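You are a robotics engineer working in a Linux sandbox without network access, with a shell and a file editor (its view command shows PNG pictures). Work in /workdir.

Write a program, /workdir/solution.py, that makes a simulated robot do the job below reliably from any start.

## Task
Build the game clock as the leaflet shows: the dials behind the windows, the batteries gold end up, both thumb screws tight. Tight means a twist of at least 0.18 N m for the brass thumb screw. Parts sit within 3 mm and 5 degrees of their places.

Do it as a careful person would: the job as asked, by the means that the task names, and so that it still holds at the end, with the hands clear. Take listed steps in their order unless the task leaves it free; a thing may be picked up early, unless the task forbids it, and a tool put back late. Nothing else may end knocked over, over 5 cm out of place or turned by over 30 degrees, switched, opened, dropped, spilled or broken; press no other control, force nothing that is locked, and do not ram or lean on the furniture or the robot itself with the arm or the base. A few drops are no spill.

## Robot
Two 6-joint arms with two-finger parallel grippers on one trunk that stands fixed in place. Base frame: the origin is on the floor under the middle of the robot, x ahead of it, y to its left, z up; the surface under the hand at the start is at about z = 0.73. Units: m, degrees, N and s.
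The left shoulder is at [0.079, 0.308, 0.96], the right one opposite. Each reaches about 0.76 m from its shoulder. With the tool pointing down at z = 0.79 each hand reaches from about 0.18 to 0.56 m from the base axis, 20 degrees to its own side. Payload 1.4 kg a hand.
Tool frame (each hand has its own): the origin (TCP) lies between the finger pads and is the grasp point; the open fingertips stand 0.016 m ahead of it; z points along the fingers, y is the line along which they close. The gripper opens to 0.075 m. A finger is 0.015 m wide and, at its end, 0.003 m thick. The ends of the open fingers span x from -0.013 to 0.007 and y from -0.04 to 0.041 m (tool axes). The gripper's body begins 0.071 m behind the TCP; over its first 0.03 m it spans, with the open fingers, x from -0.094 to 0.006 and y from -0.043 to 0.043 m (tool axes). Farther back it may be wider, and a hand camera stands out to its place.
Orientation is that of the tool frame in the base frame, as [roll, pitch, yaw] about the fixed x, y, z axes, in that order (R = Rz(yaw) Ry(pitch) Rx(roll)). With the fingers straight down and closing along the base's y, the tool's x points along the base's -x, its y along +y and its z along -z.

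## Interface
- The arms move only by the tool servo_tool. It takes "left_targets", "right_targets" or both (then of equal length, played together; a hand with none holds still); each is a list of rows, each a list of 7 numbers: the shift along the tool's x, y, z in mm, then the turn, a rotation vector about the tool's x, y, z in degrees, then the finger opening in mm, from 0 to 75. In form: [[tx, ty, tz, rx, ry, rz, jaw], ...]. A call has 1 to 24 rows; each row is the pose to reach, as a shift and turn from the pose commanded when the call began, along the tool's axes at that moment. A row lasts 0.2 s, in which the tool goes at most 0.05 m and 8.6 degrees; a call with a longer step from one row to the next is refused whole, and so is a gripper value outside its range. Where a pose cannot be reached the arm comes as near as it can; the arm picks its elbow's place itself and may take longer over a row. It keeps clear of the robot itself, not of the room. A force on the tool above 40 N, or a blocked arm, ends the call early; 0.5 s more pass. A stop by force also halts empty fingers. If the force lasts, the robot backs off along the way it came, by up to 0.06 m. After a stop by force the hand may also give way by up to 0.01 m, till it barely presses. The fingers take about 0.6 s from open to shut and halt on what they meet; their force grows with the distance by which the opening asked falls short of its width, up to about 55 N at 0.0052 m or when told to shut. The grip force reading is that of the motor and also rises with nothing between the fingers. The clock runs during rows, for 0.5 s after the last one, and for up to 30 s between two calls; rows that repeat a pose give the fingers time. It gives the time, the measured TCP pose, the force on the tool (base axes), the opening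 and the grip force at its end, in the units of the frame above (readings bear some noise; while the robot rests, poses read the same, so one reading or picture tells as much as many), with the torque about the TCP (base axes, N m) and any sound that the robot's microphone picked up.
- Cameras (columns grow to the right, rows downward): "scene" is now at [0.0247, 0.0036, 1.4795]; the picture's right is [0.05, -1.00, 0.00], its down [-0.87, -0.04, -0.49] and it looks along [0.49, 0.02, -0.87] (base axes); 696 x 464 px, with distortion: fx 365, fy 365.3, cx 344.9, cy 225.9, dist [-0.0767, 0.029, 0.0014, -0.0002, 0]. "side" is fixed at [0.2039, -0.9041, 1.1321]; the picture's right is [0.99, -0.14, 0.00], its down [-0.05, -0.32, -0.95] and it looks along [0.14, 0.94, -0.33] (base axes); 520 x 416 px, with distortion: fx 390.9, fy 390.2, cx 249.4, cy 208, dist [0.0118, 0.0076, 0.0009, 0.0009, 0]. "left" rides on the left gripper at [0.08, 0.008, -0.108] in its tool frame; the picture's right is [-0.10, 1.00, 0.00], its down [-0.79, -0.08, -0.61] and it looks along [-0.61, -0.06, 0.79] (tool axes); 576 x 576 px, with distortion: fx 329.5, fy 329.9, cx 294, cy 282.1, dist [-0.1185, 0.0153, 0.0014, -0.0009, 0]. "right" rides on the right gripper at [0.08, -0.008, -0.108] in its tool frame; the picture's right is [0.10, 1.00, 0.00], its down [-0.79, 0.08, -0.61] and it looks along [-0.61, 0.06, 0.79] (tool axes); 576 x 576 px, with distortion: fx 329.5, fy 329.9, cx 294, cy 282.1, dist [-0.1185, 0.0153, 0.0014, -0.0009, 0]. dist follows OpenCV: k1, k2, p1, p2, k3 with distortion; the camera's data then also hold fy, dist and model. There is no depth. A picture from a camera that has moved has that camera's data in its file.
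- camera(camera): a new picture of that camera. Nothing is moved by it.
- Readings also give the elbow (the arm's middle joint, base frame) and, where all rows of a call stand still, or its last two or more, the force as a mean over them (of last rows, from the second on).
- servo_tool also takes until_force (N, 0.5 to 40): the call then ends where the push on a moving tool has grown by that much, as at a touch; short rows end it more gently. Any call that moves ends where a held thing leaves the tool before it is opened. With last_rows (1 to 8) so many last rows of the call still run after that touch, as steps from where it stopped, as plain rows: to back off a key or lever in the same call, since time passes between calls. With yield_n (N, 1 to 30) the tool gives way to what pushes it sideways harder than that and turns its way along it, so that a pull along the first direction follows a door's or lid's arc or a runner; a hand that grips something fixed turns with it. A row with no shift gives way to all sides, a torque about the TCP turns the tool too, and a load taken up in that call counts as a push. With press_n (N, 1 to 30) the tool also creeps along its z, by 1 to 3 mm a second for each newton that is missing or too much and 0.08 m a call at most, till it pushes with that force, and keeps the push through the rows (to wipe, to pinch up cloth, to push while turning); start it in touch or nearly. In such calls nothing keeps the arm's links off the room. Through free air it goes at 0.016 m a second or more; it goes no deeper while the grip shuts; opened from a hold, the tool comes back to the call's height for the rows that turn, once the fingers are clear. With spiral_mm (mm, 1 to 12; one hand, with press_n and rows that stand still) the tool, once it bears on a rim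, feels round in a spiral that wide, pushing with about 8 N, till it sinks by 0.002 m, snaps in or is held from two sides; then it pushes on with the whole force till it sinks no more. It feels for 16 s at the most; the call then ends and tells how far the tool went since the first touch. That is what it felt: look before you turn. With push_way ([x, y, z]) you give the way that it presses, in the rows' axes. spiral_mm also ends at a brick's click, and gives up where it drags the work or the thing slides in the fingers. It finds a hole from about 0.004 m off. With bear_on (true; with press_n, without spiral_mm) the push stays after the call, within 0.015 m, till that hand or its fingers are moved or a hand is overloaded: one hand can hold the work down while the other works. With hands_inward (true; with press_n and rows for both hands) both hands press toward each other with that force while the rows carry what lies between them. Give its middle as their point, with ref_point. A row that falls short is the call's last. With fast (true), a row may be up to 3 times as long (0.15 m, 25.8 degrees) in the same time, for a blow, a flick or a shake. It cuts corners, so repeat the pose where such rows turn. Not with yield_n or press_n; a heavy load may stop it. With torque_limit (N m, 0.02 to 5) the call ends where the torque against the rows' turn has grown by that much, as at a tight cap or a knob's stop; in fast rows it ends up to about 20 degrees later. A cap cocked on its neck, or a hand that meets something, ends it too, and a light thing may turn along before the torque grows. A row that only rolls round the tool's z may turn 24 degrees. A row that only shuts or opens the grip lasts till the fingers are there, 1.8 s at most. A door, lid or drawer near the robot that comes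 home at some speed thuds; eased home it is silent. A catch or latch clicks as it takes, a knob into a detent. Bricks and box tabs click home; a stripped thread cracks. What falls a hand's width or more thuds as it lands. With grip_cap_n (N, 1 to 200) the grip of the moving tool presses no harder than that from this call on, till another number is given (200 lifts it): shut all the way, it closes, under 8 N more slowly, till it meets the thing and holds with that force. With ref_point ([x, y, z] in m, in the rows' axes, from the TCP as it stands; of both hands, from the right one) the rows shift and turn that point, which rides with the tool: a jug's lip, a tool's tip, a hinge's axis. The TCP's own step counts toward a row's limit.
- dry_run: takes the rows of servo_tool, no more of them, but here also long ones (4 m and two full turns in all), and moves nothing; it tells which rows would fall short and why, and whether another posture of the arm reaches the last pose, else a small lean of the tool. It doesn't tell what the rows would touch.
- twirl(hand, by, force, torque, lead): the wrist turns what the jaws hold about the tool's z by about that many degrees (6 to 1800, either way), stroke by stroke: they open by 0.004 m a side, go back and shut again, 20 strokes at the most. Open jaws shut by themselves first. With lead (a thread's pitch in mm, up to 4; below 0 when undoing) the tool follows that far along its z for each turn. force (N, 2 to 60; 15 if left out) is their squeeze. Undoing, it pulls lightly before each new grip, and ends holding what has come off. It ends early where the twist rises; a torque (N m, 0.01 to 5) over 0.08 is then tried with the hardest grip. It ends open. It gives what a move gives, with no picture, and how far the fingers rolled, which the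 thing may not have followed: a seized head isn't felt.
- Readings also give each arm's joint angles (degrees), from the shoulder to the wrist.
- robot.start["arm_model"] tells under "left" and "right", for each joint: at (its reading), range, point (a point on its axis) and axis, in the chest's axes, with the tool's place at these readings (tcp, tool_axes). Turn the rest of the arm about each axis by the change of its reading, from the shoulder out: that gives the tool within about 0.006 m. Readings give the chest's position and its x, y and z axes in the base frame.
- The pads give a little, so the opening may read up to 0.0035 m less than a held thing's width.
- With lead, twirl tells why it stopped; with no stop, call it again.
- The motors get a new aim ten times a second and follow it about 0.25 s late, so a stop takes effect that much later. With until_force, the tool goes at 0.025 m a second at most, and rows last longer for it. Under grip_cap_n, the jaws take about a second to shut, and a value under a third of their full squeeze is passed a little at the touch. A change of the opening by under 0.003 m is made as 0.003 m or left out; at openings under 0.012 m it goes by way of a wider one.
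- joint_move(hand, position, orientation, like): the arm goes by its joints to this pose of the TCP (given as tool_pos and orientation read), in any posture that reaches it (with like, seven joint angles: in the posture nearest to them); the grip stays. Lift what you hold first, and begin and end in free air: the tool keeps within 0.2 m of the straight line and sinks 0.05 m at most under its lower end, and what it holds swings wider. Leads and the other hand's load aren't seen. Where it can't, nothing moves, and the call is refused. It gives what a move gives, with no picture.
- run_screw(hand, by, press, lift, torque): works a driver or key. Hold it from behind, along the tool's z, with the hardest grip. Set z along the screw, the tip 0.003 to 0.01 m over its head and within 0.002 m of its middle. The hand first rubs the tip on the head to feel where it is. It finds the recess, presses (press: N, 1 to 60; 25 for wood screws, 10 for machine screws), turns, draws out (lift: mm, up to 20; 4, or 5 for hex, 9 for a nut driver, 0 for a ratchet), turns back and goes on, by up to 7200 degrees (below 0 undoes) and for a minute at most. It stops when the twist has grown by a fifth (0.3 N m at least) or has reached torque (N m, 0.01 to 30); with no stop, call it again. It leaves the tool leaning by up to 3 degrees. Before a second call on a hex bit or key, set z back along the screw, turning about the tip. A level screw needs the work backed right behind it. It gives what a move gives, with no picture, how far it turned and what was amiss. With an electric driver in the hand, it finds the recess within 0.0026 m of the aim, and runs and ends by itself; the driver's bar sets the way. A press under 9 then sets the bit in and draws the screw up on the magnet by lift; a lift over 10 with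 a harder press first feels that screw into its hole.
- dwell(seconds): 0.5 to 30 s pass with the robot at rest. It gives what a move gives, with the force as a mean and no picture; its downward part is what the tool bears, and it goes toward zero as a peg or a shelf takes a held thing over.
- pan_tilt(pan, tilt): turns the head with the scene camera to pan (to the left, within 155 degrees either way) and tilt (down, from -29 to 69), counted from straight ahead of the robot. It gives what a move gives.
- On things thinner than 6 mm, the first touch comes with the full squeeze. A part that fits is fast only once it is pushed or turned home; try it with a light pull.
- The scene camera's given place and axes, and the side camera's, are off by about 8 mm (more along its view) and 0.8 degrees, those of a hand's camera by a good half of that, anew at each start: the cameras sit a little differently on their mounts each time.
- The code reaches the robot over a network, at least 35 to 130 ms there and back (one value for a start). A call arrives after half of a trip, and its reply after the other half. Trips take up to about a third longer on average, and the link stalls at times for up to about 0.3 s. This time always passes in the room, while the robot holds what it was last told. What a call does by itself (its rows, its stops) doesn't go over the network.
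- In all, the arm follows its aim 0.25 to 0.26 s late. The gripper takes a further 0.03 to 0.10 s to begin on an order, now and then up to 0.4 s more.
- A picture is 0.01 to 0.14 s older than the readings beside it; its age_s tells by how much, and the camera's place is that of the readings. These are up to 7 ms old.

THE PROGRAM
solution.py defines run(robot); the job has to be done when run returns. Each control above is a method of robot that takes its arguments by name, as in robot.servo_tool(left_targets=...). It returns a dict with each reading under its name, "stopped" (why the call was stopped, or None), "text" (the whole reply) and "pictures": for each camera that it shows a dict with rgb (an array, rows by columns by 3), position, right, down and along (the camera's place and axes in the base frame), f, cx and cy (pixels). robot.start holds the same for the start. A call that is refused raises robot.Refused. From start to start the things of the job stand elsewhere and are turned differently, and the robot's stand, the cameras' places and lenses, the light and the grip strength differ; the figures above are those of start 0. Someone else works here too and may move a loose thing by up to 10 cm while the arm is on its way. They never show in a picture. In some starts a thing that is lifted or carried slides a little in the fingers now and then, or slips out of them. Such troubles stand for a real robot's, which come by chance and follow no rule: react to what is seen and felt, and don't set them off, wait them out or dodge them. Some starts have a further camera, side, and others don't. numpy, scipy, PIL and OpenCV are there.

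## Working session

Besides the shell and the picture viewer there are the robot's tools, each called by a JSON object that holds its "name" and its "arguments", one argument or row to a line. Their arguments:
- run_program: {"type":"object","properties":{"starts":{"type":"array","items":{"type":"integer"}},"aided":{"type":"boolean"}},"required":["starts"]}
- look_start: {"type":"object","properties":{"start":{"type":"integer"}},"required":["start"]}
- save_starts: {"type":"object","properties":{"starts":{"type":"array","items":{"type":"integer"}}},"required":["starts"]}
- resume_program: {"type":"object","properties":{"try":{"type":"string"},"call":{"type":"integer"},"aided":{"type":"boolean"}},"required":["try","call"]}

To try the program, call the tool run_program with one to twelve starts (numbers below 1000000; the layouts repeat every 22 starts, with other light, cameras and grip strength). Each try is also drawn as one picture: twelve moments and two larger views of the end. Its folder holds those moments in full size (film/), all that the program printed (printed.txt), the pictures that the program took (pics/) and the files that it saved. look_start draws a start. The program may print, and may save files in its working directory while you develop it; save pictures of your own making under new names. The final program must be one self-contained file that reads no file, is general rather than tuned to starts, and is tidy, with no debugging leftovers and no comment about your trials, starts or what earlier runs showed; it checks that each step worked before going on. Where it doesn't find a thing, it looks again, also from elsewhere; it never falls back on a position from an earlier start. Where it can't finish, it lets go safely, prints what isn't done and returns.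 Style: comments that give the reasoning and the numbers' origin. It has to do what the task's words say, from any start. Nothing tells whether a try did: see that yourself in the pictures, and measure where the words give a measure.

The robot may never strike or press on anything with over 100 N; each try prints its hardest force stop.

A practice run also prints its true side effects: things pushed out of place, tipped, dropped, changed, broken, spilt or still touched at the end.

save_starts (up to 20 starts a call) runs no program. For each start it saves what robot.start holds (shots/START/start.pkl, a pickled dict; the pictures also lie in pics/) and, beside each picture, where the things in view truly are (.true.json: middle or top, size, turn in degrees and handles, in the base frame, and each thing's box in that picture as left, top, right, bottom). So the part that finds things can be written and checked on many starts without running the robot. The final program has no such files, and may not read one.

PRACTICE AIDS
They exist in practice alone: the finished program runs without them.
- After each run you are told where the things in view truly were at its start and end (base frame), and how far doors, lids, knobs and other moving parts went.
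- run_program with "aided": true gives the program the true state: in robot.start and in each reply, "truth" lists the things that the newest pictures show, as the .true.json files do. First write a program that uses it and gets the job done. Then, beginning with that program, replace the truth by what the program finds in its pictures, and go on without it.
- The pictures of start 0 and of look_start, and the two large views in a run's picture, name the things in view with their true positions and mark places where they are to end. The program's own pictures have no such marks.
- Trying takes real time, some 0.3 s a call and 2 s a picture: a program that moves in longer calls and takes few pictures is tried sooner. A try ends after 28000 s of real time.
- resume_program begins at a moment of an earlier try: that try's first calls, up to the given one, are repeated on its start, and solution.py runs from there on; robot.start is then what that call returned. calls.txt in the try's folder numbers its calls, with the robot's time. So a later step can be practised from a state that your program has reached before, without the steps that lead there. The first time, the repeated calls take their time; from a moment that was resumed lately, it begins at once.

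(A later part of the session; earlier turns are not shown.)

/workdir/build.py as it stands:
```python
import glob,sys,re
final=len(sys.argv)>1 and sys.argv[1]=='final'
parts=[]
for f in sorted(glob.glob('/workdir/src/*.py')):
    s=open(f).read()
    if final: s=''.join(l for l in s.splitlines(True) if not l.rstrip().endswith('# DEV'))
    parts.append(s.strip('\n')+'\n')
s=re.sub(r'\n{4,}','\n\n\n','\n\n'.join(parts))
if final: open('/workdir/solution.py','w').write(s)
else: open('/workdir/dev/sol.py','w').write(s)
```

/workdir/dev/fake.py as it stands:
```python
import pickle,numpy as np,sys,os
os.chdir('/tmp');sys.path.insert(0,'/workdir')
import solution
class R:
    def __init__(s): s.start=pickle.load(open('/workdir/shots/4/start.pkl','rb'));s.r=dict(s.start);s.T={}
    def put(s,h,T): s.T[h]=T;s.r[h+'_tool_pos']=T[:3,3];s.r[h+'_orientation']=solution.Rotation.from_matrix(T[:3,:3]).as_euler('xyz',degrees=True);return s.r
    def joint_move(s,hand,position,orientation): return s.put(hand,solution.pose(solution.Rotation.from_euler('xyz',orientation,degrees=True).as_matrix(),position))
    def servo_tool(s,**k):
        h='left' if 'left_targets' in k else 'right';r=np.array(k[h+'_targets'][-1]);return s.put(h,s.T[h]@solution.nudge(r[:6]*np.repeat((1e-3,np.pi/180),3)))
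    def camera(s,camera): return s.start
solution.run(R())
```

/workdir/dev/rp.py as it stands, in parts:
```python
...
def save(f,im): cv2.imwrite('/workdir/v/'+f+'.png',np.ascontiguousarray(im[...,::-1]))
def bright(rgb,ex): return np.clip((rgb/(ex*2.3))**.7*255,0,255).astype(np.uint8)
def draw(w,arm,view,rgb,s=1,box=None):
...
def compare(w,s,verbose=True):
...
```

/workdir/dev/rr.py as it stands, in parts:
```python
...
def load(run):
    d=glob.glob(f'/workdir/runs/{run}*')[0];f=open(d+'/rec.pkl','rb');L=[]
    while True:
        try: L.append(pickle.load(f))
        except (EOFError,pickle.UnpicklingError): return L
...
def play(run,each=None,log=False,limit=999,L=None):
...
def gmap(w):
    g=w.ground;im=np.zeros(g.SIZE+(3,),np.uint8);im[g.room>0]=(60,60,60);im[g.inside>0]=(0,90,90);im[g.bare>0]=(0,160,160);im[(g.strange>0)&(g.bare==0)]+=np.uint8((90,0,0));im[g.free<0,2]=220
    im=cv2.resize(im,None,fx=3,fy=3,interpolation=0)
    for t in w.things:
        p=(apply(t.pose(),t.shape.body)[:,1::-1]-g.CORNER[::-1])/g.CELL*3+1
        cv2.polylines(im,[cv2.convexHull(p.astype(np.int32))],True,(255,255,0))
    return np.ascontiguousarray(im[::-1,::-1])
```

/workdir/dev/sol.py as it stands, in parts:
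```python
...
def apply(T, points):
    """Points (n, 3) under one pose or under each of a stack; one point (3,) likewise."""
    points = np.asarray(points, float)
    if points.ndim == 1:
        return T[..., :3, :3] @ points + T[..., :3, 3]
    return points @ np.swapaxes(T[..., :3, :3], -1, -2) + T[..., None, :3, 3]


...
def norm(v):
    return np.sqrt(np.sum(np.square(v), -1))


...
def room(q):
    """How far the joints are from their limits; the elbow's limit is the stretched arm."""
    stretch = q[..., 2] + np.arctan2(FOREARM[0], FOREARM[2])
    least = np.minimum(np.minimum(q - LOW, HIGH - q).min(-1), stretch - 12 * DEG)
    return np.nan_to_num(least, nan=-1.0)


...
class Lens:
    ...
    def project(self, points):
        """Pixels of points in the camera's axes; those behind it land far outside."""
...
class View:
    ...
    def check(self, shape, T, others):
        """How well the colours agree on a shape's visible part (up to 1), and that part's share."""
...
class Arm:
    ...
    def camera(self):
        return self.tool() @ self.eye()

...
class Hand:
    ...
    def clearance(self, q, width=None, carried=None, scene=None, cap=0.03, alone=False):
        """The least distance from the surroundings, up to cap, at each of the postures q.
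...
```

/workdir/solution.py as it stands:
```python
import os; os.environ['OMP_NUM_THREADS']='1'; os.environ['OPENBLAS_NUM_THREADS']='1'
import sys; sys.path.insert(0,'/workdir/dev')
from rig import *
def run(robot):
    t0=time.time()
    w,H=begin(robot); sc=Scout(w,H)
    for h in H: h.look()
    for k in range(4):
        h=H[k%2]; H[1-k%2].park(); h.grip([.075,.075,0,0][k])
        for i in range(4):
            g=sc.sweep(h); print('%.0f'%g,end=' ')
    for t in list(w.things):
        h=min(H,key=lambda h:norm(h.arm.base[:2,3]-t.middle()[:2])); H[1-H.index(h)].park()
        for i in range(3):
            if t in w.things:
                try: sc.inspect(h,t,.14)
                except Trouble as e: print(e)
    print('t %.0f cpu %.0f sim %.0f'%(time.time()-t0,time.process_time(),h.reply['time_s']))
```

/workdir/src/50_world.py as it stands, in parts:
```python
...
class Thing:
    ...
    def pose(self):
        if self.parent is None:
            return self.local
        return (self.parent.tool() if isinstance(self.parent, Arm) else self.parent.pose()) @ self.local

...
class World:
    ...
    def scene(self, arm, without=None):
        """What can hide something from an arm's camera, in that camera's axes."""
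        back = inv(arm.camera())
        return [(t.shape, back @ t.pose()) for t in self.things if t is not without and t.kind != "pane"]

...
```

{"name": "run_program", "arguments": {
  "starts": [4,1,7]
}}

```text
start 4: the program crashed; ended at 3 s after 4 calls; force stops 0; side effects: none; picture: runs/013_start4/film.png
truly, at the start (base frame, m): wooden clock case middle [0.49, 0.108, 0.782], turned -91.0 degrees; clear dial pane middle [0.512, 0.359, 0.778], turned -95.0 degrees; clock movement middle [0.32, 0.229, 0.768], turned -27.0 degrees; blue battery middle [0.249, 0.305, 0.755], turned -123.0 degrees; black clock plunger middle [0.581, 0.224, 0.75], turned -90.0 degrees; clock movement middle [0.589, -0.026, 0.768], turned -131.0 degrees; blue battery middle [0.56, 0.104, 0.755], turned -31.0 degrees; white clock plunger middle [0.401, -0.19, 0.75], turned 169.0 degrees; orange rocker bar middle [0.277, 0.084, 0.734], turned 117.0 degrees; wooden clock top middle [0.509, -0.229, 0.745], turned -90.0 degrees; brass thumb screw middle [0.405, 0.265, 0.739], turned 79.0 degrees; brass thumb screw middle [0.605, -0.164, 0.739], turned -30.0 degrees; rocker rest middle [0.345, 0.07, 0.736], turned -90.0 degrees; small parts holder middle [0.31, -0.23, 0.741], turned -90.0 degrees; small parts holder middle [0.31, 0.37, 0.741], turned -90.0 degrees; pane holder middle [0.513, 0.359, 0.74], turned -95.0 degrees
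truly, at the end (base frame, m): wooden clock case middle [0.49, 0.108, 0.782], turned -91.0 degrees; clear dial pane middle [0.512, 0.359, 0.778], turned -95.0 degrees; clock movement middle [0.32, 0.229, 0.768], turned -27.0 degrees; blue battery middle [0.249, 0.305, 0.755], turned -123.0 degrees; black clock plunger middle [0.581, 0.224, 0.75], turned -90.0 degrees; clock movement middle [0.589, -0.026, 0.768], turned -131.0 degrees; blue battery middle [0.56, 0.104, 0.755], turned -31.0 degrees; white clock plunger middle [0.401, -0.19, 0.75], turned 169.0 degrees; orange rocker bar middle [0.277, 0.084, 0.734], turned 117.0 degrees; wooden clock top middle [0.509, -0.229, 0.745], turned -90.0 degrees; brass thumb screw middle [0.405, 0.265, 0.739], turned 79.0 degrees; brass thumb screw middle [0.605, -0.164, 0.739], turned -30.0 degrees; rocker rest middle [0.345, 0.07, 0.736], turned -90.0 degrees; small parts holder middle [0.31, -0.23, 0.741], turned -90.0 degrees; small parts holder middle [0.31, 0.37, 0.741], turned -90.0 degrees; pane holder middle [0.513, 0.359, 0.74], turned -95.0 degrees
Traceback (most recent call last):
  File "solution.py", line 9, in run
    h=H[k%2]; H[1-k%2].park(); h.grip([.075,.075,0,0][k])
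              ~~~~~~~~~~~~~^^
  File "/workdir/dev/sol.py", line 1300, in park
    self.travel(rest)
    ~~~~~~~~~~~^^^^^^
  File "/workdir/dev/sol.py", line 1280, in travel
    raise Trouble(f"the {self.arm.name} arm finds no free way")
sol.Trouble: the right arm finds no free way

start 1: the program crashed; ended at 3 s after 4 calls; force stops 0; side effects: none; picture: runs/013_start1/film.png
truly, at the start (base frame, m): wooden clock case middle [0.631, -0.053, 0.782], turned -97.0 degrees; clear dial pane middle [0.535, 0.236, 0.778], turned -95.0 degrees; clock movement middle [0.46, 0.304, 0.768], turned -105.0 degrees; blue battery middle [0.471, 0.049, 0.755], turned -71.0 degrees; black clock plunger middle [0.447, 0.503, 0.75], turned 54.0 degrees; clock movement middle [0.439, -0.462, 0.768], turned 77.0 degrees; blue battery middle [0.348, -0.138, 0.755], turned -77.0 degrees; white clock plunger middle [0.491, -0.012, 0.75], turned -121.0 degrees; orange rocker bar middle [0.54, -0.303, 0.734], turned -114.0 degrees; wooden clock top middle [0.669, -0.347, 0.745], turned -92.0 degrees; brass thumb screw middle [0.326, 0.119, 0.739], turned 149.0 degrees; brass thumb screw middle [0.4, -0.156, 0.739], turned -175.0 degrees; small parts holder middle [0.36, 0.27, 0.741], turned -90.0 degrees; small parts holder middle [0.36, -0.33, 0.741], turned -90.0 degrees; rocker rest middle [0.395, -0.03, 0.736], turned -90.0 degrees; pane holder middle [0.536, 0.236, 0.74], turned -95.0 degrees
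truly, at the end (base frame, m): wooden clock case middle [0.631, -0.053, 0.782], turned -97.0 degrees; clear dial pane middle [0.535, 0.236, 0.778], turned -95.0 degrees; clock movement middle [0.46, 0.304, 0.768], turned -105.0 degrees; blue battery middle [0.471, 0.049, 0.755], turned -71.0 degrees; black clock plunger middle [0.447, 0.503, 0.75], turned 54.0 degrees; clock movement middle [0.439, -0.462, 0.768], turned 77.0 degrees; blue battery middle [0.348, -0.138, 0.755], turned -77.0 degrees; white clock plunger middle [0.491, -0.012, 0.75], turned -121.0 degrees; orange rocker bar middle [0.54, -0.303, 0.734], turned -114.0 degrees; wooden clock top middle [0.669, -0.347, 0.745], turned -92.0 degrees; brass thumb screw middle [0.326, 0.119, 0.739], turned 149.0 degrees; brass thumb screw middle [0.4, -0.156, 0.739], turned -175.0 degrees; small parts holder middle [0.36, 0.27, 0.741], turned -90.0 degrees; small parts holder middle [0.36, -0.33, 0.741], turned -90.0 degrees; rocker rest middle [0.395, -0.03, 0.736], turned -90.0 degrees; pane holder middle [0.536, 0.236, 0.74], turned -95.0 degrees
Traceback (most recent call last):
  File "solution.py", line 9, in run
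    h=H[k%2]; H[1-k%2].park(); h.grip([.075,.075,0,0][k])
              ~~~~~~~~~~~~~^^
  File "/workdir/dev/sol.py", line 1300, in park
    self.travel(rest)
    ~~~~~~~~~~~^^^^^^
  File "/workdir/dev/sol.py", line 1280, in travel
    raise Trouble(f"the {self.arm.name} arm finds no free way")
sol.Trouble: the right arm finds no free way

start 7: the program crashed; ended at 3 s after 4 calls; force stops 0; side effects: none; picture: runs/013_start7/film.png
truly, at the start (base frame, m): wooden clock case middle [0.502, -0.073, 0.782], turned 88.0 degrees; clear dial pane middle [0.601, 0.165, 0.778], turned -100.0 degrees; clock movement middle [0.502, 0.143, 0.768], turned -144.0 degrees; blue battery middle [0.5, 0.205, 0.755], turned 158.0 degrees; black clock plunger middle [0.249, 0.252, 0.75], turned 102.0 degrees; clock movement middle [0.417, -0.492, 0.768], turned -155.0 degrees; blue battery middle [0.325, -0.211, 0.755], turned -165.0 degrees; white clock plunger middle [0.553, -0.225, 0.75], turned -8.0 degrees; orange rocker bar middle [0.38, -0.021, 0.744], turned -8.0 degrees; wooden clock top middle [0.558, -0.342, 0.745], turned 17.0 degrees; brass thumb screw middle [0.296, 0.046, 0.739], turned 63.0 degrees; brass thumb screw middle [0.372, -0.261, 0.739], turned -131.0 degrees; small parts holder middle [0.31, -0.38, 0.741], turned -90.0 degrees; rocker rest middle [0.374, 0.028, 0.736], turned -75.0 degrees; small parts holder middle [0.31, 0.22, 0.741], turned -90.0 degrees; pane holder middle [0.601, 0.165, 0.74], turned -100.0 degrees
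truly, at the end (base frame, m): wooden clock case middle [0.502, -0.073, 0.782], turned 88.0 degrees; clear dial pane middle [0.601, 0.165, 0.778], turned -100.0 degrees; clock movement middle [0.502, 0.143, 0.768], turned -144.0 degrees; blue battery middle [0.5, 0.205, 0.755], turned 158.0 degrees; black clock plunger middle [0.249, 0.252, 0.75], turned 102.0 degrees; clock movement middle [0.417, -0.492, 0.768], turned -155.0 degrees; blue battery middle [0.325, -0.211, 0.755], turned -165.0 degrees; white clock plunger middle [0.553, -0.225, 0.75], turned -8.0 degrees; orange rocker bar middle [0.38, -0.021, 0.744], turned -8.0 degrees; wooden clock top middle [0.558, -0.342, 0.745], turned 17.0 degrees; brass thumb screw middle [0.296, 0.046, 0.739], turned 63.0 degrees; brass thumb screw middle [0.372, -0.261, 0.739], turned -131.0 degrees; small parts holder middle [0.31, -0.38, 0.741], turned -90.0 degrees; rocker rest middle [0.374, 0.028, 0.736], turned -75.0 degrees; small parts holder middle [0.31, 0.22, 0.741], turned -90.0 degrees; pane holder middle [0.601, 0.165, 0.74], turned -100.0 degrees
Traceback (most recent call last):
  File "solution.py", line 9, in run
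    h=H[k%2]; H[1-k%2].park(); h.grip([.075,.075,0,0][k])
              ~~~~~~~~~~~~~^^
  File "/workdir/dev/sol.py", line 1300, in park
    self.travel(rest)
    ~~~~~~~~~~~^^^^^^
  File "/workdir/dev/sol.py", line 1280, in travel
    raise Trouble(f"the {self.arm.name} arm finds no free way")
sol.Trouble: the right arm finds no free way
```

```bash
cd /workdir/dev; cat > /tmp/a.py <<'E'
import sys; sys.path.insert(0,'/workdir/dev')
from rr import *
class Dummy(Hand):
    def sync(s): pass
ims=[]
for s in (4,1,7):
    w=play(f'013_start{s}');ims.append(gmap(w));h=Dummy(None,w,w.arms[1])
    rests = np.array([(-aside, -15, 5, 0, 0, 0) for aside in (45, 30, 15, 0)]) * DEG
    print(h.clearance(np.vstack([h.arm.q,rests]))*1e3,h.clearance(np.vstack([h.arm.q,rests]),alone=True)*1e3,room(rests))
save('a',np.hstack(ims)[:,:,:])
E
python /tmp/a.py
```

```text
[   30. -1000. -1000. -1000. -1000.] [   30. -1000. -1000. -1000. -1000.] [-0.03 -0.03 -0.03 -0.03]
[   30. -1000. -1000. -1000. -1000.] [   30. -1000. -1000. -1000. -1000.] [-0.03 -0.03 -0.03 -0.03]
[   30. -1000. -1000. -1000. -1000.] [   30. -1000. -1000. -1000. -1000.] [-0.03 -0.03 -0.03 -0.03]
```

```bash
cd /workdir; sed -i 's/aside, -15, 5, 0, 0, 0)/aside, -15, 5, -10, 0, 0)/' src/60_motion.py; python build.py; python dev/fake.py 2>&1 | tail -3
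```

```text
109 97 88 68 76 67 67 63 61 54 47 52 51 44 51 36 t 23 cpu 32 sim 0
```

{"name": "run_program", "arguments": {
  "starts": [4,7]
}}

```text
start 4: the program ran to its end; ended at 265 s after 105 calls; force stops 0; side effects: none; picture: runs/014_start4/film.png
truly, at the start (base frame, m): wooden clock case middle [0.49, 0.108, 0.782], turned -91.0 degrees; clear dial pane middle [0.512, 0.359, 0.778], turned -95.0 degrees; clock movement middle [0.32, 0.229, 0.768], turned -27.0 degrees; blue battery middle [0.249, 0.305, 0.755], turned -123.0 degrees; black clock plunger middle [0.581, 0.224, 0.75], turned -90.0 degrees; clock movement middle [0.589, -0.026, 0.768], turned -131.0 degrees; blue battery middle [0.56, 0.104, 0.755], turned -31.0 degrees; white clock plunger middle [0.401, -0.19, 0.75], turned 169.0 degrees; orange rocker bar middle [0.277, 0.084, 0.734], turned 117.0 degrees; wooden clock top middle [0.509, -0.229, 0.745], turned -90.0 degrees; brass thumb screw middle [0.405, 0.265, 0.739], turned 79.0 degrees; brass thumb screw middle [0.605, -0.164, 0.739], turned -30.0 degrees; rocker rest middle [0.345, 0.07, 0.736], turned -90.0 degrees; small parts holder middle [0.31, -0.23, 0.741], turned -90.0 degrees; small parts holder middle [0.31, 0.37, 0.741], turned -90.0 degrees; pane holder middle [0.513, 0.359, 0.74], turned -95.0 degrees
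truly, at the end (base frame, m): wooden clock case middle [0.49, 0.108, 0.782], turned -91.0 degrees; clear dial pane middle [0.53, 0.355, 0.778], turned -105.0 degrees; clock movement middle [0.32, 0.229, 0.768], turned -27.0 degrees; blue battery middle [0.249, 0.305, 0.755], turned -123.0 degrees; black clock plunger middle [0.581, 0.224, 0.75], turned -90.0 degrees; clock movement middle [0.589, -0.026, 0.768], turned -131.0 degrees; blue battery middle [0.56, 0.104, 0.755], turned -31.0 degrees; white clock plunger middle [0.401, -0.19, 0.75], turned 169.0 degrees; orange rocker bar middle [0.277, 0.084, 0.734], turned 117.0 degrees; wooden clock top middle [0.509, -0.229, 0.745], turned -90.0 degrees; brass thumb screw middle [0.405, 0.265, 0.739], turned 79.0 degrees; brass thumb screw middle [0.605, -0.164, 0.739], turned -30.0 degrees; small parts holder middle [0.31, 0.37, 0.741], turned -90.0 degrees; small parts holder middle [0.31, -0.23, 0.741], turned -90.0 degrees
93 91 82 87 75 61 62 45 65 39 37 38 36 25 24 20 t 166 cpu 24 sim 251

start 7: the program ran to its end; ended at 207 s after 89 calls; force stops 0; side effects: gc pane holder tipped; picture: runs/014_start7/film.png
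truly, at the start (base frame, m): wooden clock case middle [0.502, -0.073, 0.782], turned 88.0 degrees; clear dial pane middle [0.601, 0.165, 0.778], turned -100.0 degrees; clock movement middle [0.502, 0.143, 0.768], turned -144.0 degrees; blue battery middle [0.5, 0.205, 0.755], turned 158.0 degrees; black clock plunger middle [0.249, 0.252, 0.75], turned 102.0 degrees; clock movement middle [0.417, -0.492, 0.768], turned -155.0 degrees; blue battery middle [0.325, -0.211, 0.755], turned -165.0 degrees; white clock plunger middle [0.553, -0.225, 0.75], turned -8.0 degrees; orange rocker bar middle [0.38, -0.021, 0.744], turned -8.0 degrees; wooden clock top middle [0.558, -0.342, 0.745], turned 17.0 degrees; brass thumb screw middle [0.296, 0.046, 0.739], turned 63.0 degrees; brass thumb screw middle [0.372, -0.261, 0.739], turned -131.0 degrees; small parts holder middle [0.31, -0.38, 0.741], turned -90.0 degrees; rocker rest middle [0.374, 0.028, 0.736], turned -75.0 degrees; small parts holder middle [0.31, 0.22, 0.741], turned -90.0 degrees; pane holder middle [0.601, 0.165, 0.74], turned -100.0 degrees
truly, at the end (base frame, m): wooden clock case middle [0.502, -0.073, 0.782], turned 88.0 degrees; clear dial pane middle [0.54, 0.175, 0.768], turned -99.0 degrees; clock movement middle [0.467, 0.147, 0.768], turned -123.0 degrees; blue battery middle [0.499, 0.205, 0.755], turned 158.0 degrees; black clock plunger middle [0.249, 0.252, 0.75], turned 102.0 degrees; clock movement middle [0.417, -0.492, 0.768], turned -155.0 degrees; blue battery middle [0.325, -0.211, 0.755], turned -165.0 degrees; white clock plunger middle [0.553, -0.225, 0.75], turned -8.0 degrees; orange rocker bar middle [0.38, -0.021, 0.744], turned -8.0 degrees; wooden clock top middle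 [0.558, -0.342, 0.745], turned 17.0 degrees; brass thumb screw middle [0.296, 0.046, 0.739], turned 63.0 degrees; brass thumb screw middle [0.372, -0.261, 0.739], turned -131.0 degrees; small parts holder middle [0.31, -0.38, 0.741], turned -90.0 degrees; small parts holder middle [0.31, 0.22, 0.741], turned -90.0 degrees
102 84 76 64 81 66 45 43 54 44 38 32 33 28 22 21 t 137 cpu 21 sim 207
```

```bash
cd /workdir/dev; cat > /tmp/a.py <<'E'
import sys; sys.path.insert(0,'/workdir/dev')
from rr import *
s=int(sys.argv[1]);ims=[]
def each(w,a,v,p):
    ims.append(draw(w,a,v,p['rgb'])[:420])
    if len(ims) in(10,18): print(len(ims),compare(w,s,False))
t0=time.time();w=play(f'014_start{s}',each);print(time.time()-t0,len(ims));print(compare(w,s,True))
for a in w.arms: print(a.errors[0]/DEG,a.errors[5]*np.r_[[1000]*3,[57.3]*3],a.gauged)
pickle.dump(ims,open(f'/tmp/ims{s}.pkl','wb'))
E
python /tmp/a.py 4 & python /tmp/a.py 7 > /tmp/o7; wait; cat /tmp/o7
cat > sh.py <<'E'
import pickle,sys,numpy as np,cv2
ims=pickle.load(open(sys.argv[1],'rb'));I=[int(a) for a in sys.argv[2:]]
T=[cv2.putText(ims[i].copy(),str(i),(5,20),0,.6,(255,255,0),2) for i in I]
while len(T)%3: T.append(T[0]*0)
cv2.imwrite('/workdir/v/a.png',np.vstack([np.hstack(T[i:i+3]) for i in range(0,len(T),3)])[...,::-1])
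E
python sh.py /tmp/ims4.pkl 2 3 4 5 6 7 8 9 10
```

```text
10 ['battery [ 6.3 -0.9  0. ] yaw 0.0 tilt 0.1 b2', 'MISS battery [0.56 0.1 ]', 'black plunger [ 2.4 -6.5 -0. ] yaw 0.0 tilt 0.1 b1', 'MISS holder [ 0.31 -0.23]', 'holder [ 7.4 -1.9  0.1] yaw -1.1 tilt 0.1 b4', 'movement [-2.3 -6.2 -0. ] yaw -2.2 tilt 0.0 b1', 'MISS pane [0.51 0.36]', 'screw [-18.2 -15.7   0.5] yaw 0.0 tilt 0.4 b1', 'MISS pane holder [0.51 0.36]', 'top [-5.4 -7.  -0.3] yaw -1.2 tilt 0.1 b3', 'white plunger [-6.  -0.3 -0. ] yaw 0.0 tilt 0.0 b2', 'FALSE holder [0.52 0.37 0.74] b4', 'FALSE pane holder [ 0.3  -0.24  0.74] b3']
18 ['battery [ 6.  -0.7  0.1] yaw 0.0 tilt 0.1 b3', 'battery [ 0.9 -7.  -0. ] yaw 0.0 tilt 0.1 b1', 'black plunger [ 4.  -7.1 -0.3] yaw 0.0 tilt 0.1 b4', 'case [ 1.2 -6.   1. ] yaw -1.4 tilt 0.2 b4', 'MISS holder [ 0.31 -0.23]', 'holder [ 7.3 -1.5  0.2] yaw -1.2 tilt 0.1 b4', 'movement [-2.2 -7.8 -0.1] yaw -1.9 tilt 0.1 b3', 'MISS pane [0.51 0.36]', 'screw [ 4.9 -3.1  0.5] yaw 0.0 tilt 1.5 b3', 'screw [-4.8 -8.9  3. ] yaw 0.0 tilt 21.5 b1', 'MISS pane holder [0.51 0.36]', 'top [-6.  -7.1  0.2] yaw -1.5 tilt 0.0 b4', 'white plunger [-3.2 -4.1 -0. ] yaw 0.0 tilt 0.0 b1', 'FALSE holder [0.52 0.37 0.74] b4', 'FALSE pane holder [ 0.3  -0.25  0.74] b4']
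13.56105899810791 39
   black plunger [ 2.  -7.  -0.4] yaw 0.0 tilt 0.1 b2
   case [-0.6 -6.2  0.8] yaw -1.6 tilt 0.1 b1
   holder [-5.  -1.9 -0.1] yaw -0.8 tilt 0.0 b2
   holder [ 6.3 -0.7  0.5] yaw -1.3 tilt 0.0 b4
   movement [ 3.1 -0.3  0.2] yaw -1.3 tilt 0.2 b2
   movement [-2.2 -6.4 -0.5] yaw -1.4 tilt 0.1 b4
   rocker rest [-1.4 -2.1 -0.2] yaw -1.9 tilt 0.0 b3
   rocker [-1.1  0.   0.1] yaw -2.3 tilt 0.0 b2
   screw [ 0.8 -2.2  0.4] yaw 0.0 tilt -0.8 b3
   pane holder [21.8 -8.2  0.5] yaw -11.3 tilt 0.1 b4
   top [-6.3 -5.9  0.8] yaw -1.3 tilt 0.2 b4
   white plunger [-2.9 -6.1 -0. ] yaw 0.0 tilt 0.0 b1
['MISS battery [0.25 0.3 ]', 'MISS battery [0.56 0.1 ]', 'MISS pane [0.51 0.36]', 'MISS screw [ 0.6  -0.16]']
[-1.24 -0.28 -0.39 -0.98  0.6  -2.39] [-0.1  -3.39 -6.48  0.19  0.59 -0.33] [0.0, 0.0]
[-1.38  2.02 -0.62  2.62  1.7  -1.27] [ 3.4  -2.75 -2.69 -0.22  0.19 -0.26] [0.0, 0.0]
10 ['battery [-8.6 -4.7  0.1] yaw 0.0 tilt 0.1 b3', 'battery [-8.1 -6.7  0.1] yaw 0.0 tilt 0.1 b3', 'black plunger [-8.2 -6.5 -0. ] yaw 0.0 tilt 0.0 b1', 'case [-4.5 12.8  0.9] yaw -180.0 tilt 0.0 b1', 'holder [-8.8 -7.2  0.1] yaw 0.0 tilt 0.0 b4', 'holder [-8.6 -4.9  0.1] yaw 0.1 tilt 0.1 b3', 'movement [-8.2 -4.9 -0. ] yaw -0.2 tilt 0.1 b4', 'movement [-8.1 -6.9 -0.1] yaw -0.1 tilt 0.1 b4', 'MISS pane [0.6  0.17]', 'rocker rest [-8.1 -4.8 -0.1] yaw 0.3 tilt 0.1 b4', 'rocker [-7.7 -5.3 -0.1] yaw -0.4 tilt -2.5 b2', 'screw [-6.9 -4.7  3. ] yaw 0.0 tilt 20.7 b1', 'MISS screw [ 0.37 -0.26]', 'MISS pane holder [0.6  0.17]', 'top [-7.6 -7.2 -0.4] yaw 0.2 tilt 0.0 b2', 'white plunger [-8.7 -8.  -0. ] yaw 0.0 tilt 0.1 b1', 'FALSE holder [0.6  0.17 0.74] b4']
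18 ['battery [-12.4  10.   -0. ] yaw 0.0 tilt 0.1 b2', 'battery [-9.7 -6.8  0.1] yaw 0.0 tilt 0.1 b4', 'black plunger [-11.5  -3.1  -0. ] yaw 0.0 tilt 0.0 b1', 'case [-5.8 11.8  0.9] yaw -0.2 tilt 0.0 b2', 'holder [-10.8  -6.8   0.1] yaw -0.2 tilt 0.1 b4', 'holder [-10.7  -5.    0.1] yaw 0.0 tilt 0.0 b1', 'movement [-12.1   9.   -0. ] yaw -0.8 tilt 0.1 b1', 'movement [-10.5  -7.1  -0.3] yaw -0.4 tilt 0.1 b4', 'MISS pane [0.6  0.17]', 'rocker rest [-14.2  14.4   0.3] yaw -0.3 tilt 6.2 b1', 'rocker [-6.7  9.4 -2.9] yaw -0.1 tilt 66.2 b2', 'screw [-24.4 -12.5   0.5] yaw 0.0 tilt -0.2 b1', 'screw [-10.7  -5.8   0.5] yaw 0.0 tilt -0.5 b1', 'pane holder [-11.9   9.8   0. ] yaw 0.1 tilt 0.0 b2', 'top [-9.6 -6.8 -0.3] yaw -0.2 tilt 0.1 b3', 'white plunger [-12.1  -8.6  -0. ] yaw 0.0 tilt 0.1 b2']
12.722709655761719 36
   battery [ 3.  -1.7 -0.1] yaw 0.0 tilt 0.3 b2
   battery [-8.7 -6.5 -0. ] yaw 0.0 tilt 0.0 b2
   case [-8.2 -4.9  0.8] yaw -0.4 tilt 0.0 b4
   holder [-10.7  -6.2  -0. ] yaw 0.0 tilt 0.1 b3
   holder [ 2.2 -1.   0.2] yaw -0.1 tilt 0.0 b1
   movement [-8.9 -6.  -0.4] yaw -0.3 tilt 0.2 b4
   rocker rest [-7.8 -3.6 -0.7] yaw 0.3 tilt 2.3 b4
   rocker [-8.3 -4.3 -0.1] yaw -0.4 tilt -8.6 b4
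   screw [1.6 0.8 3. ] yaw 0.0 tilt 24.4 b1
   top [-7.9 -5.   0.1] yaw -0.0 tilt 0.3 b4
   white plunger [-11.5  -4.3  -0. ] yaw 0.0 tilt 0.1 b1
['MISS black plunger [0.25 0.25]', 'MISS movement [0.5  0.14]', 'MISS pane [0.6  0.17]', 'MISS screw [0.3  0.05]', 'MISS pane holder [0.6  0.17]', 'FALSE movement [0.47 0.14 0.77] b2', 'FALSE white plunger [0.74 0.07 0.74] b1']
[ 0.38 -0.1  -0.34  2.09 -0.76 -0.43] [-0.77 -7.29  4.41  0.01 -0.23  0.08] []
[ 0.46  0.17  0.03  1.75 -1.66 -0.12] [-0.21 -0.41  2.86  0.16  0.08  0.16] [0.0, 0.0]
```

View /workdir/v/a.png

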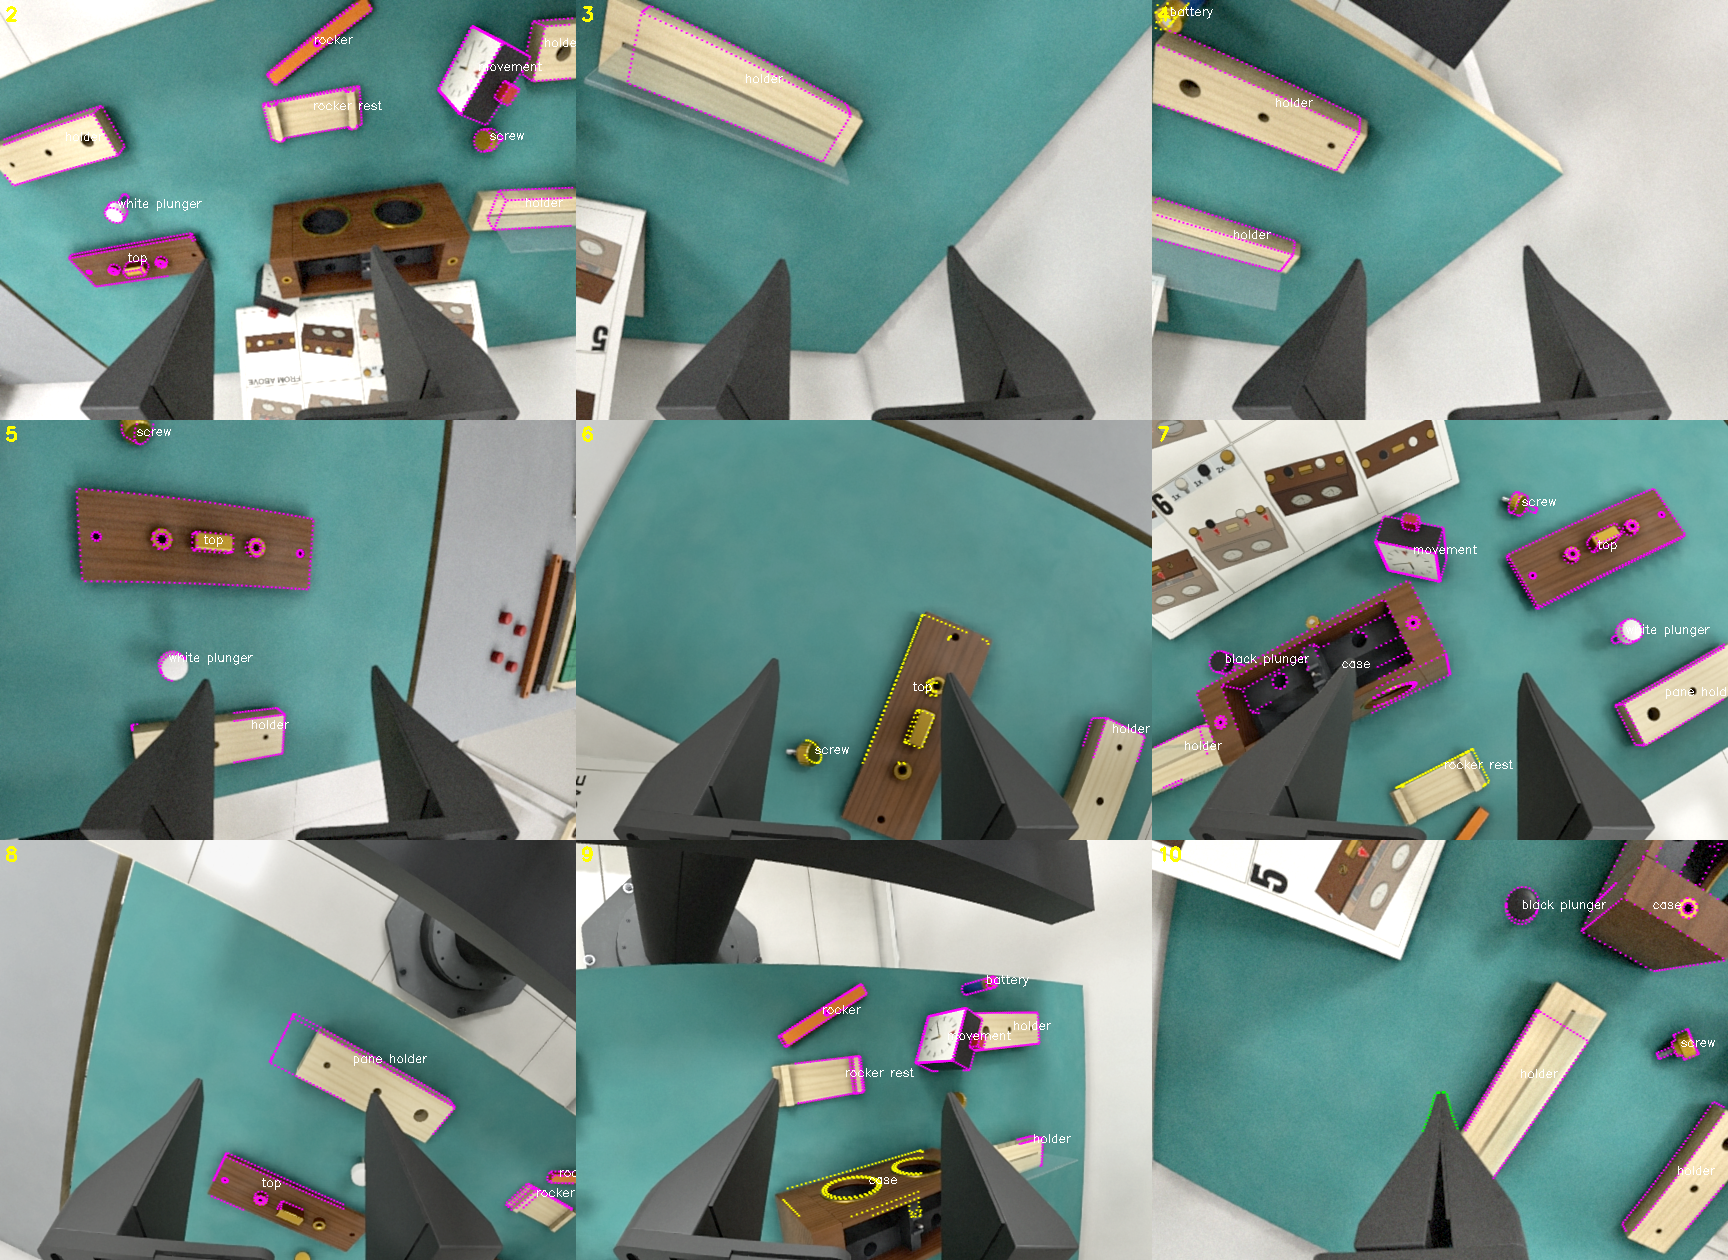

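```bash
cd /workdir/dev; cat > /tmp/b.py <<'E'
import sys; sys.path.insert(0,'/workdir/dev')
from rr import *
crops={}
for s in (4,7):
  def each(w,a,v,p):
    for t in w.things:
        if t.seen==w.pictures:
            T=inv(a.camera())@t.pose();uv=a.lens.project(apply(T,t.shape.body));c=(uv.min(0)+uv.max(0))/2;r=(uv.max(0)-uv.min(0)).max()*.58
            sh=v.check(t.shape,T,w.scene(a,t))[1]
            k=280/(2*r);M=np.array([[k,0,140-k*c[0]],[0,k,140-k*c[1]]])
            crops.setdefault(t.kind,[]).append((sh**3/norm(apply(T,t.shape.middle)),cv2.warpAffine(bright(p['rgb'],v.exposure),M,(280,280),flags=cv2.INTER_CUBIC)))
  play(f'014_start{s}',each)
pickle.dump(crops,open('/tmp/crops.pkl','wb'))
rows=[]
for k in ('screw','battery','white plunger','rocker','movement'):
    c=[x[1] for x in sorted(crops[k],key=lambda x:-x[0])[:6]];rows.append(np.hstack(c+[c[0]*0]*(6-len(c))))
save('a',np.vstack(rows))
E
python /tmp/b.py
```

```text
(no output)
```

View /workdir/v/a.png

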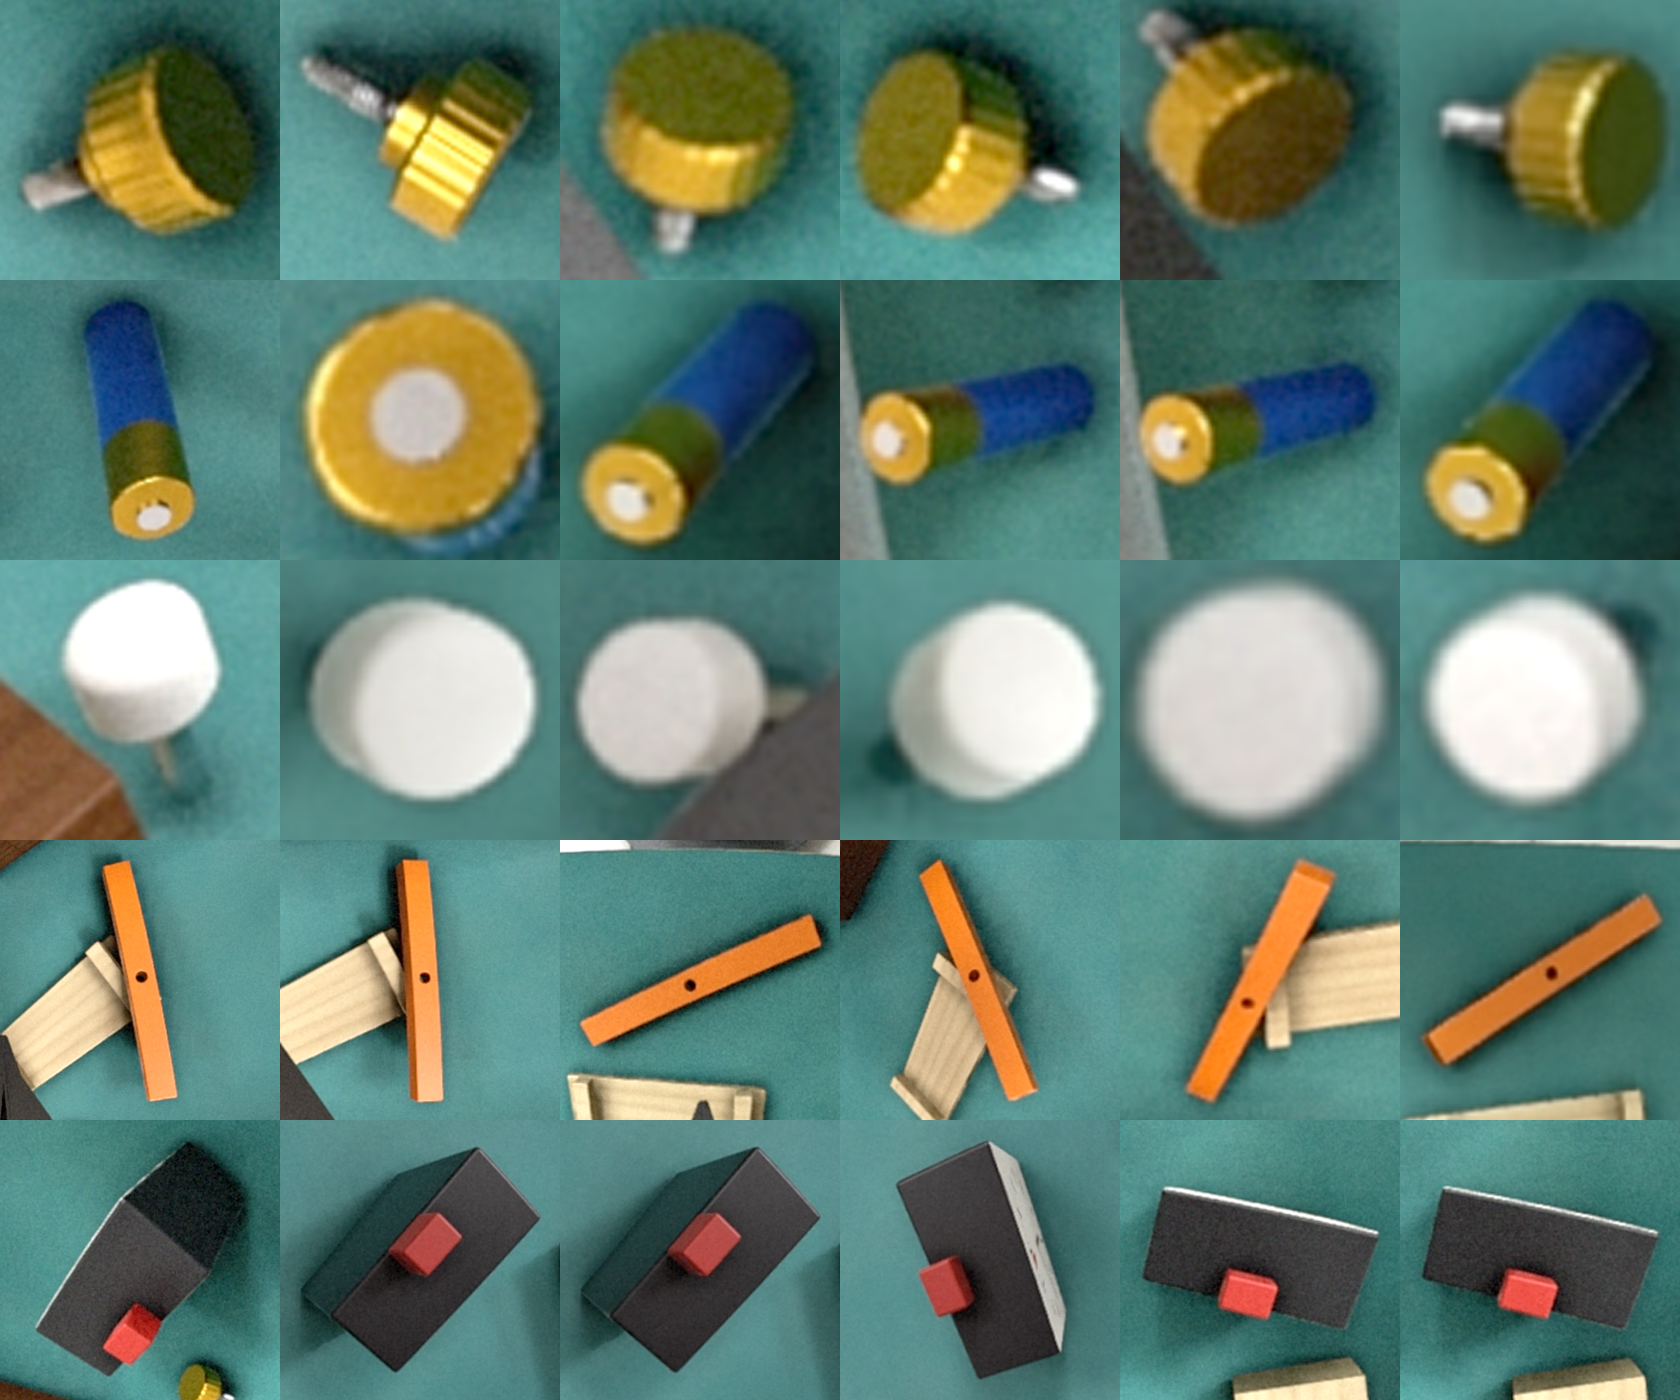

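```bash
cd /workdir/dev; cat > /tmp/c.py <<'E'
import sys; sys.path.insert(0,'/workdir/dev')
from rr import *
crops=pickle.load(open('/tmp/crops.pkl','rb'))
rows=[]
for k in ('case','top','black plunger','rocker rest','pane holder'):
    c=[x[1] for x in sorted(crops[k],key=lambda x:-x[0])[:6]];rows.append(np.hstack(c+[c[0]*0]*(6-len(c))))
save('a',np.vstack(rows))
E
python /tmp/c.py; ls /workdir/v /workdir/runs | head -80 | tr '\n' ' '
```

```text
/workdir/runs: 003_start0 004_start4 006_start26 006_start4 006_start48 007_start26 008_start4 009_start4 010_start4 011_start4 012_start1 012_start4 012_start7 013_start1 013_start4 013_start7 014_start4 014_start7  /workdir/v: a.png all0.png all1.png b.png lay.png 
```

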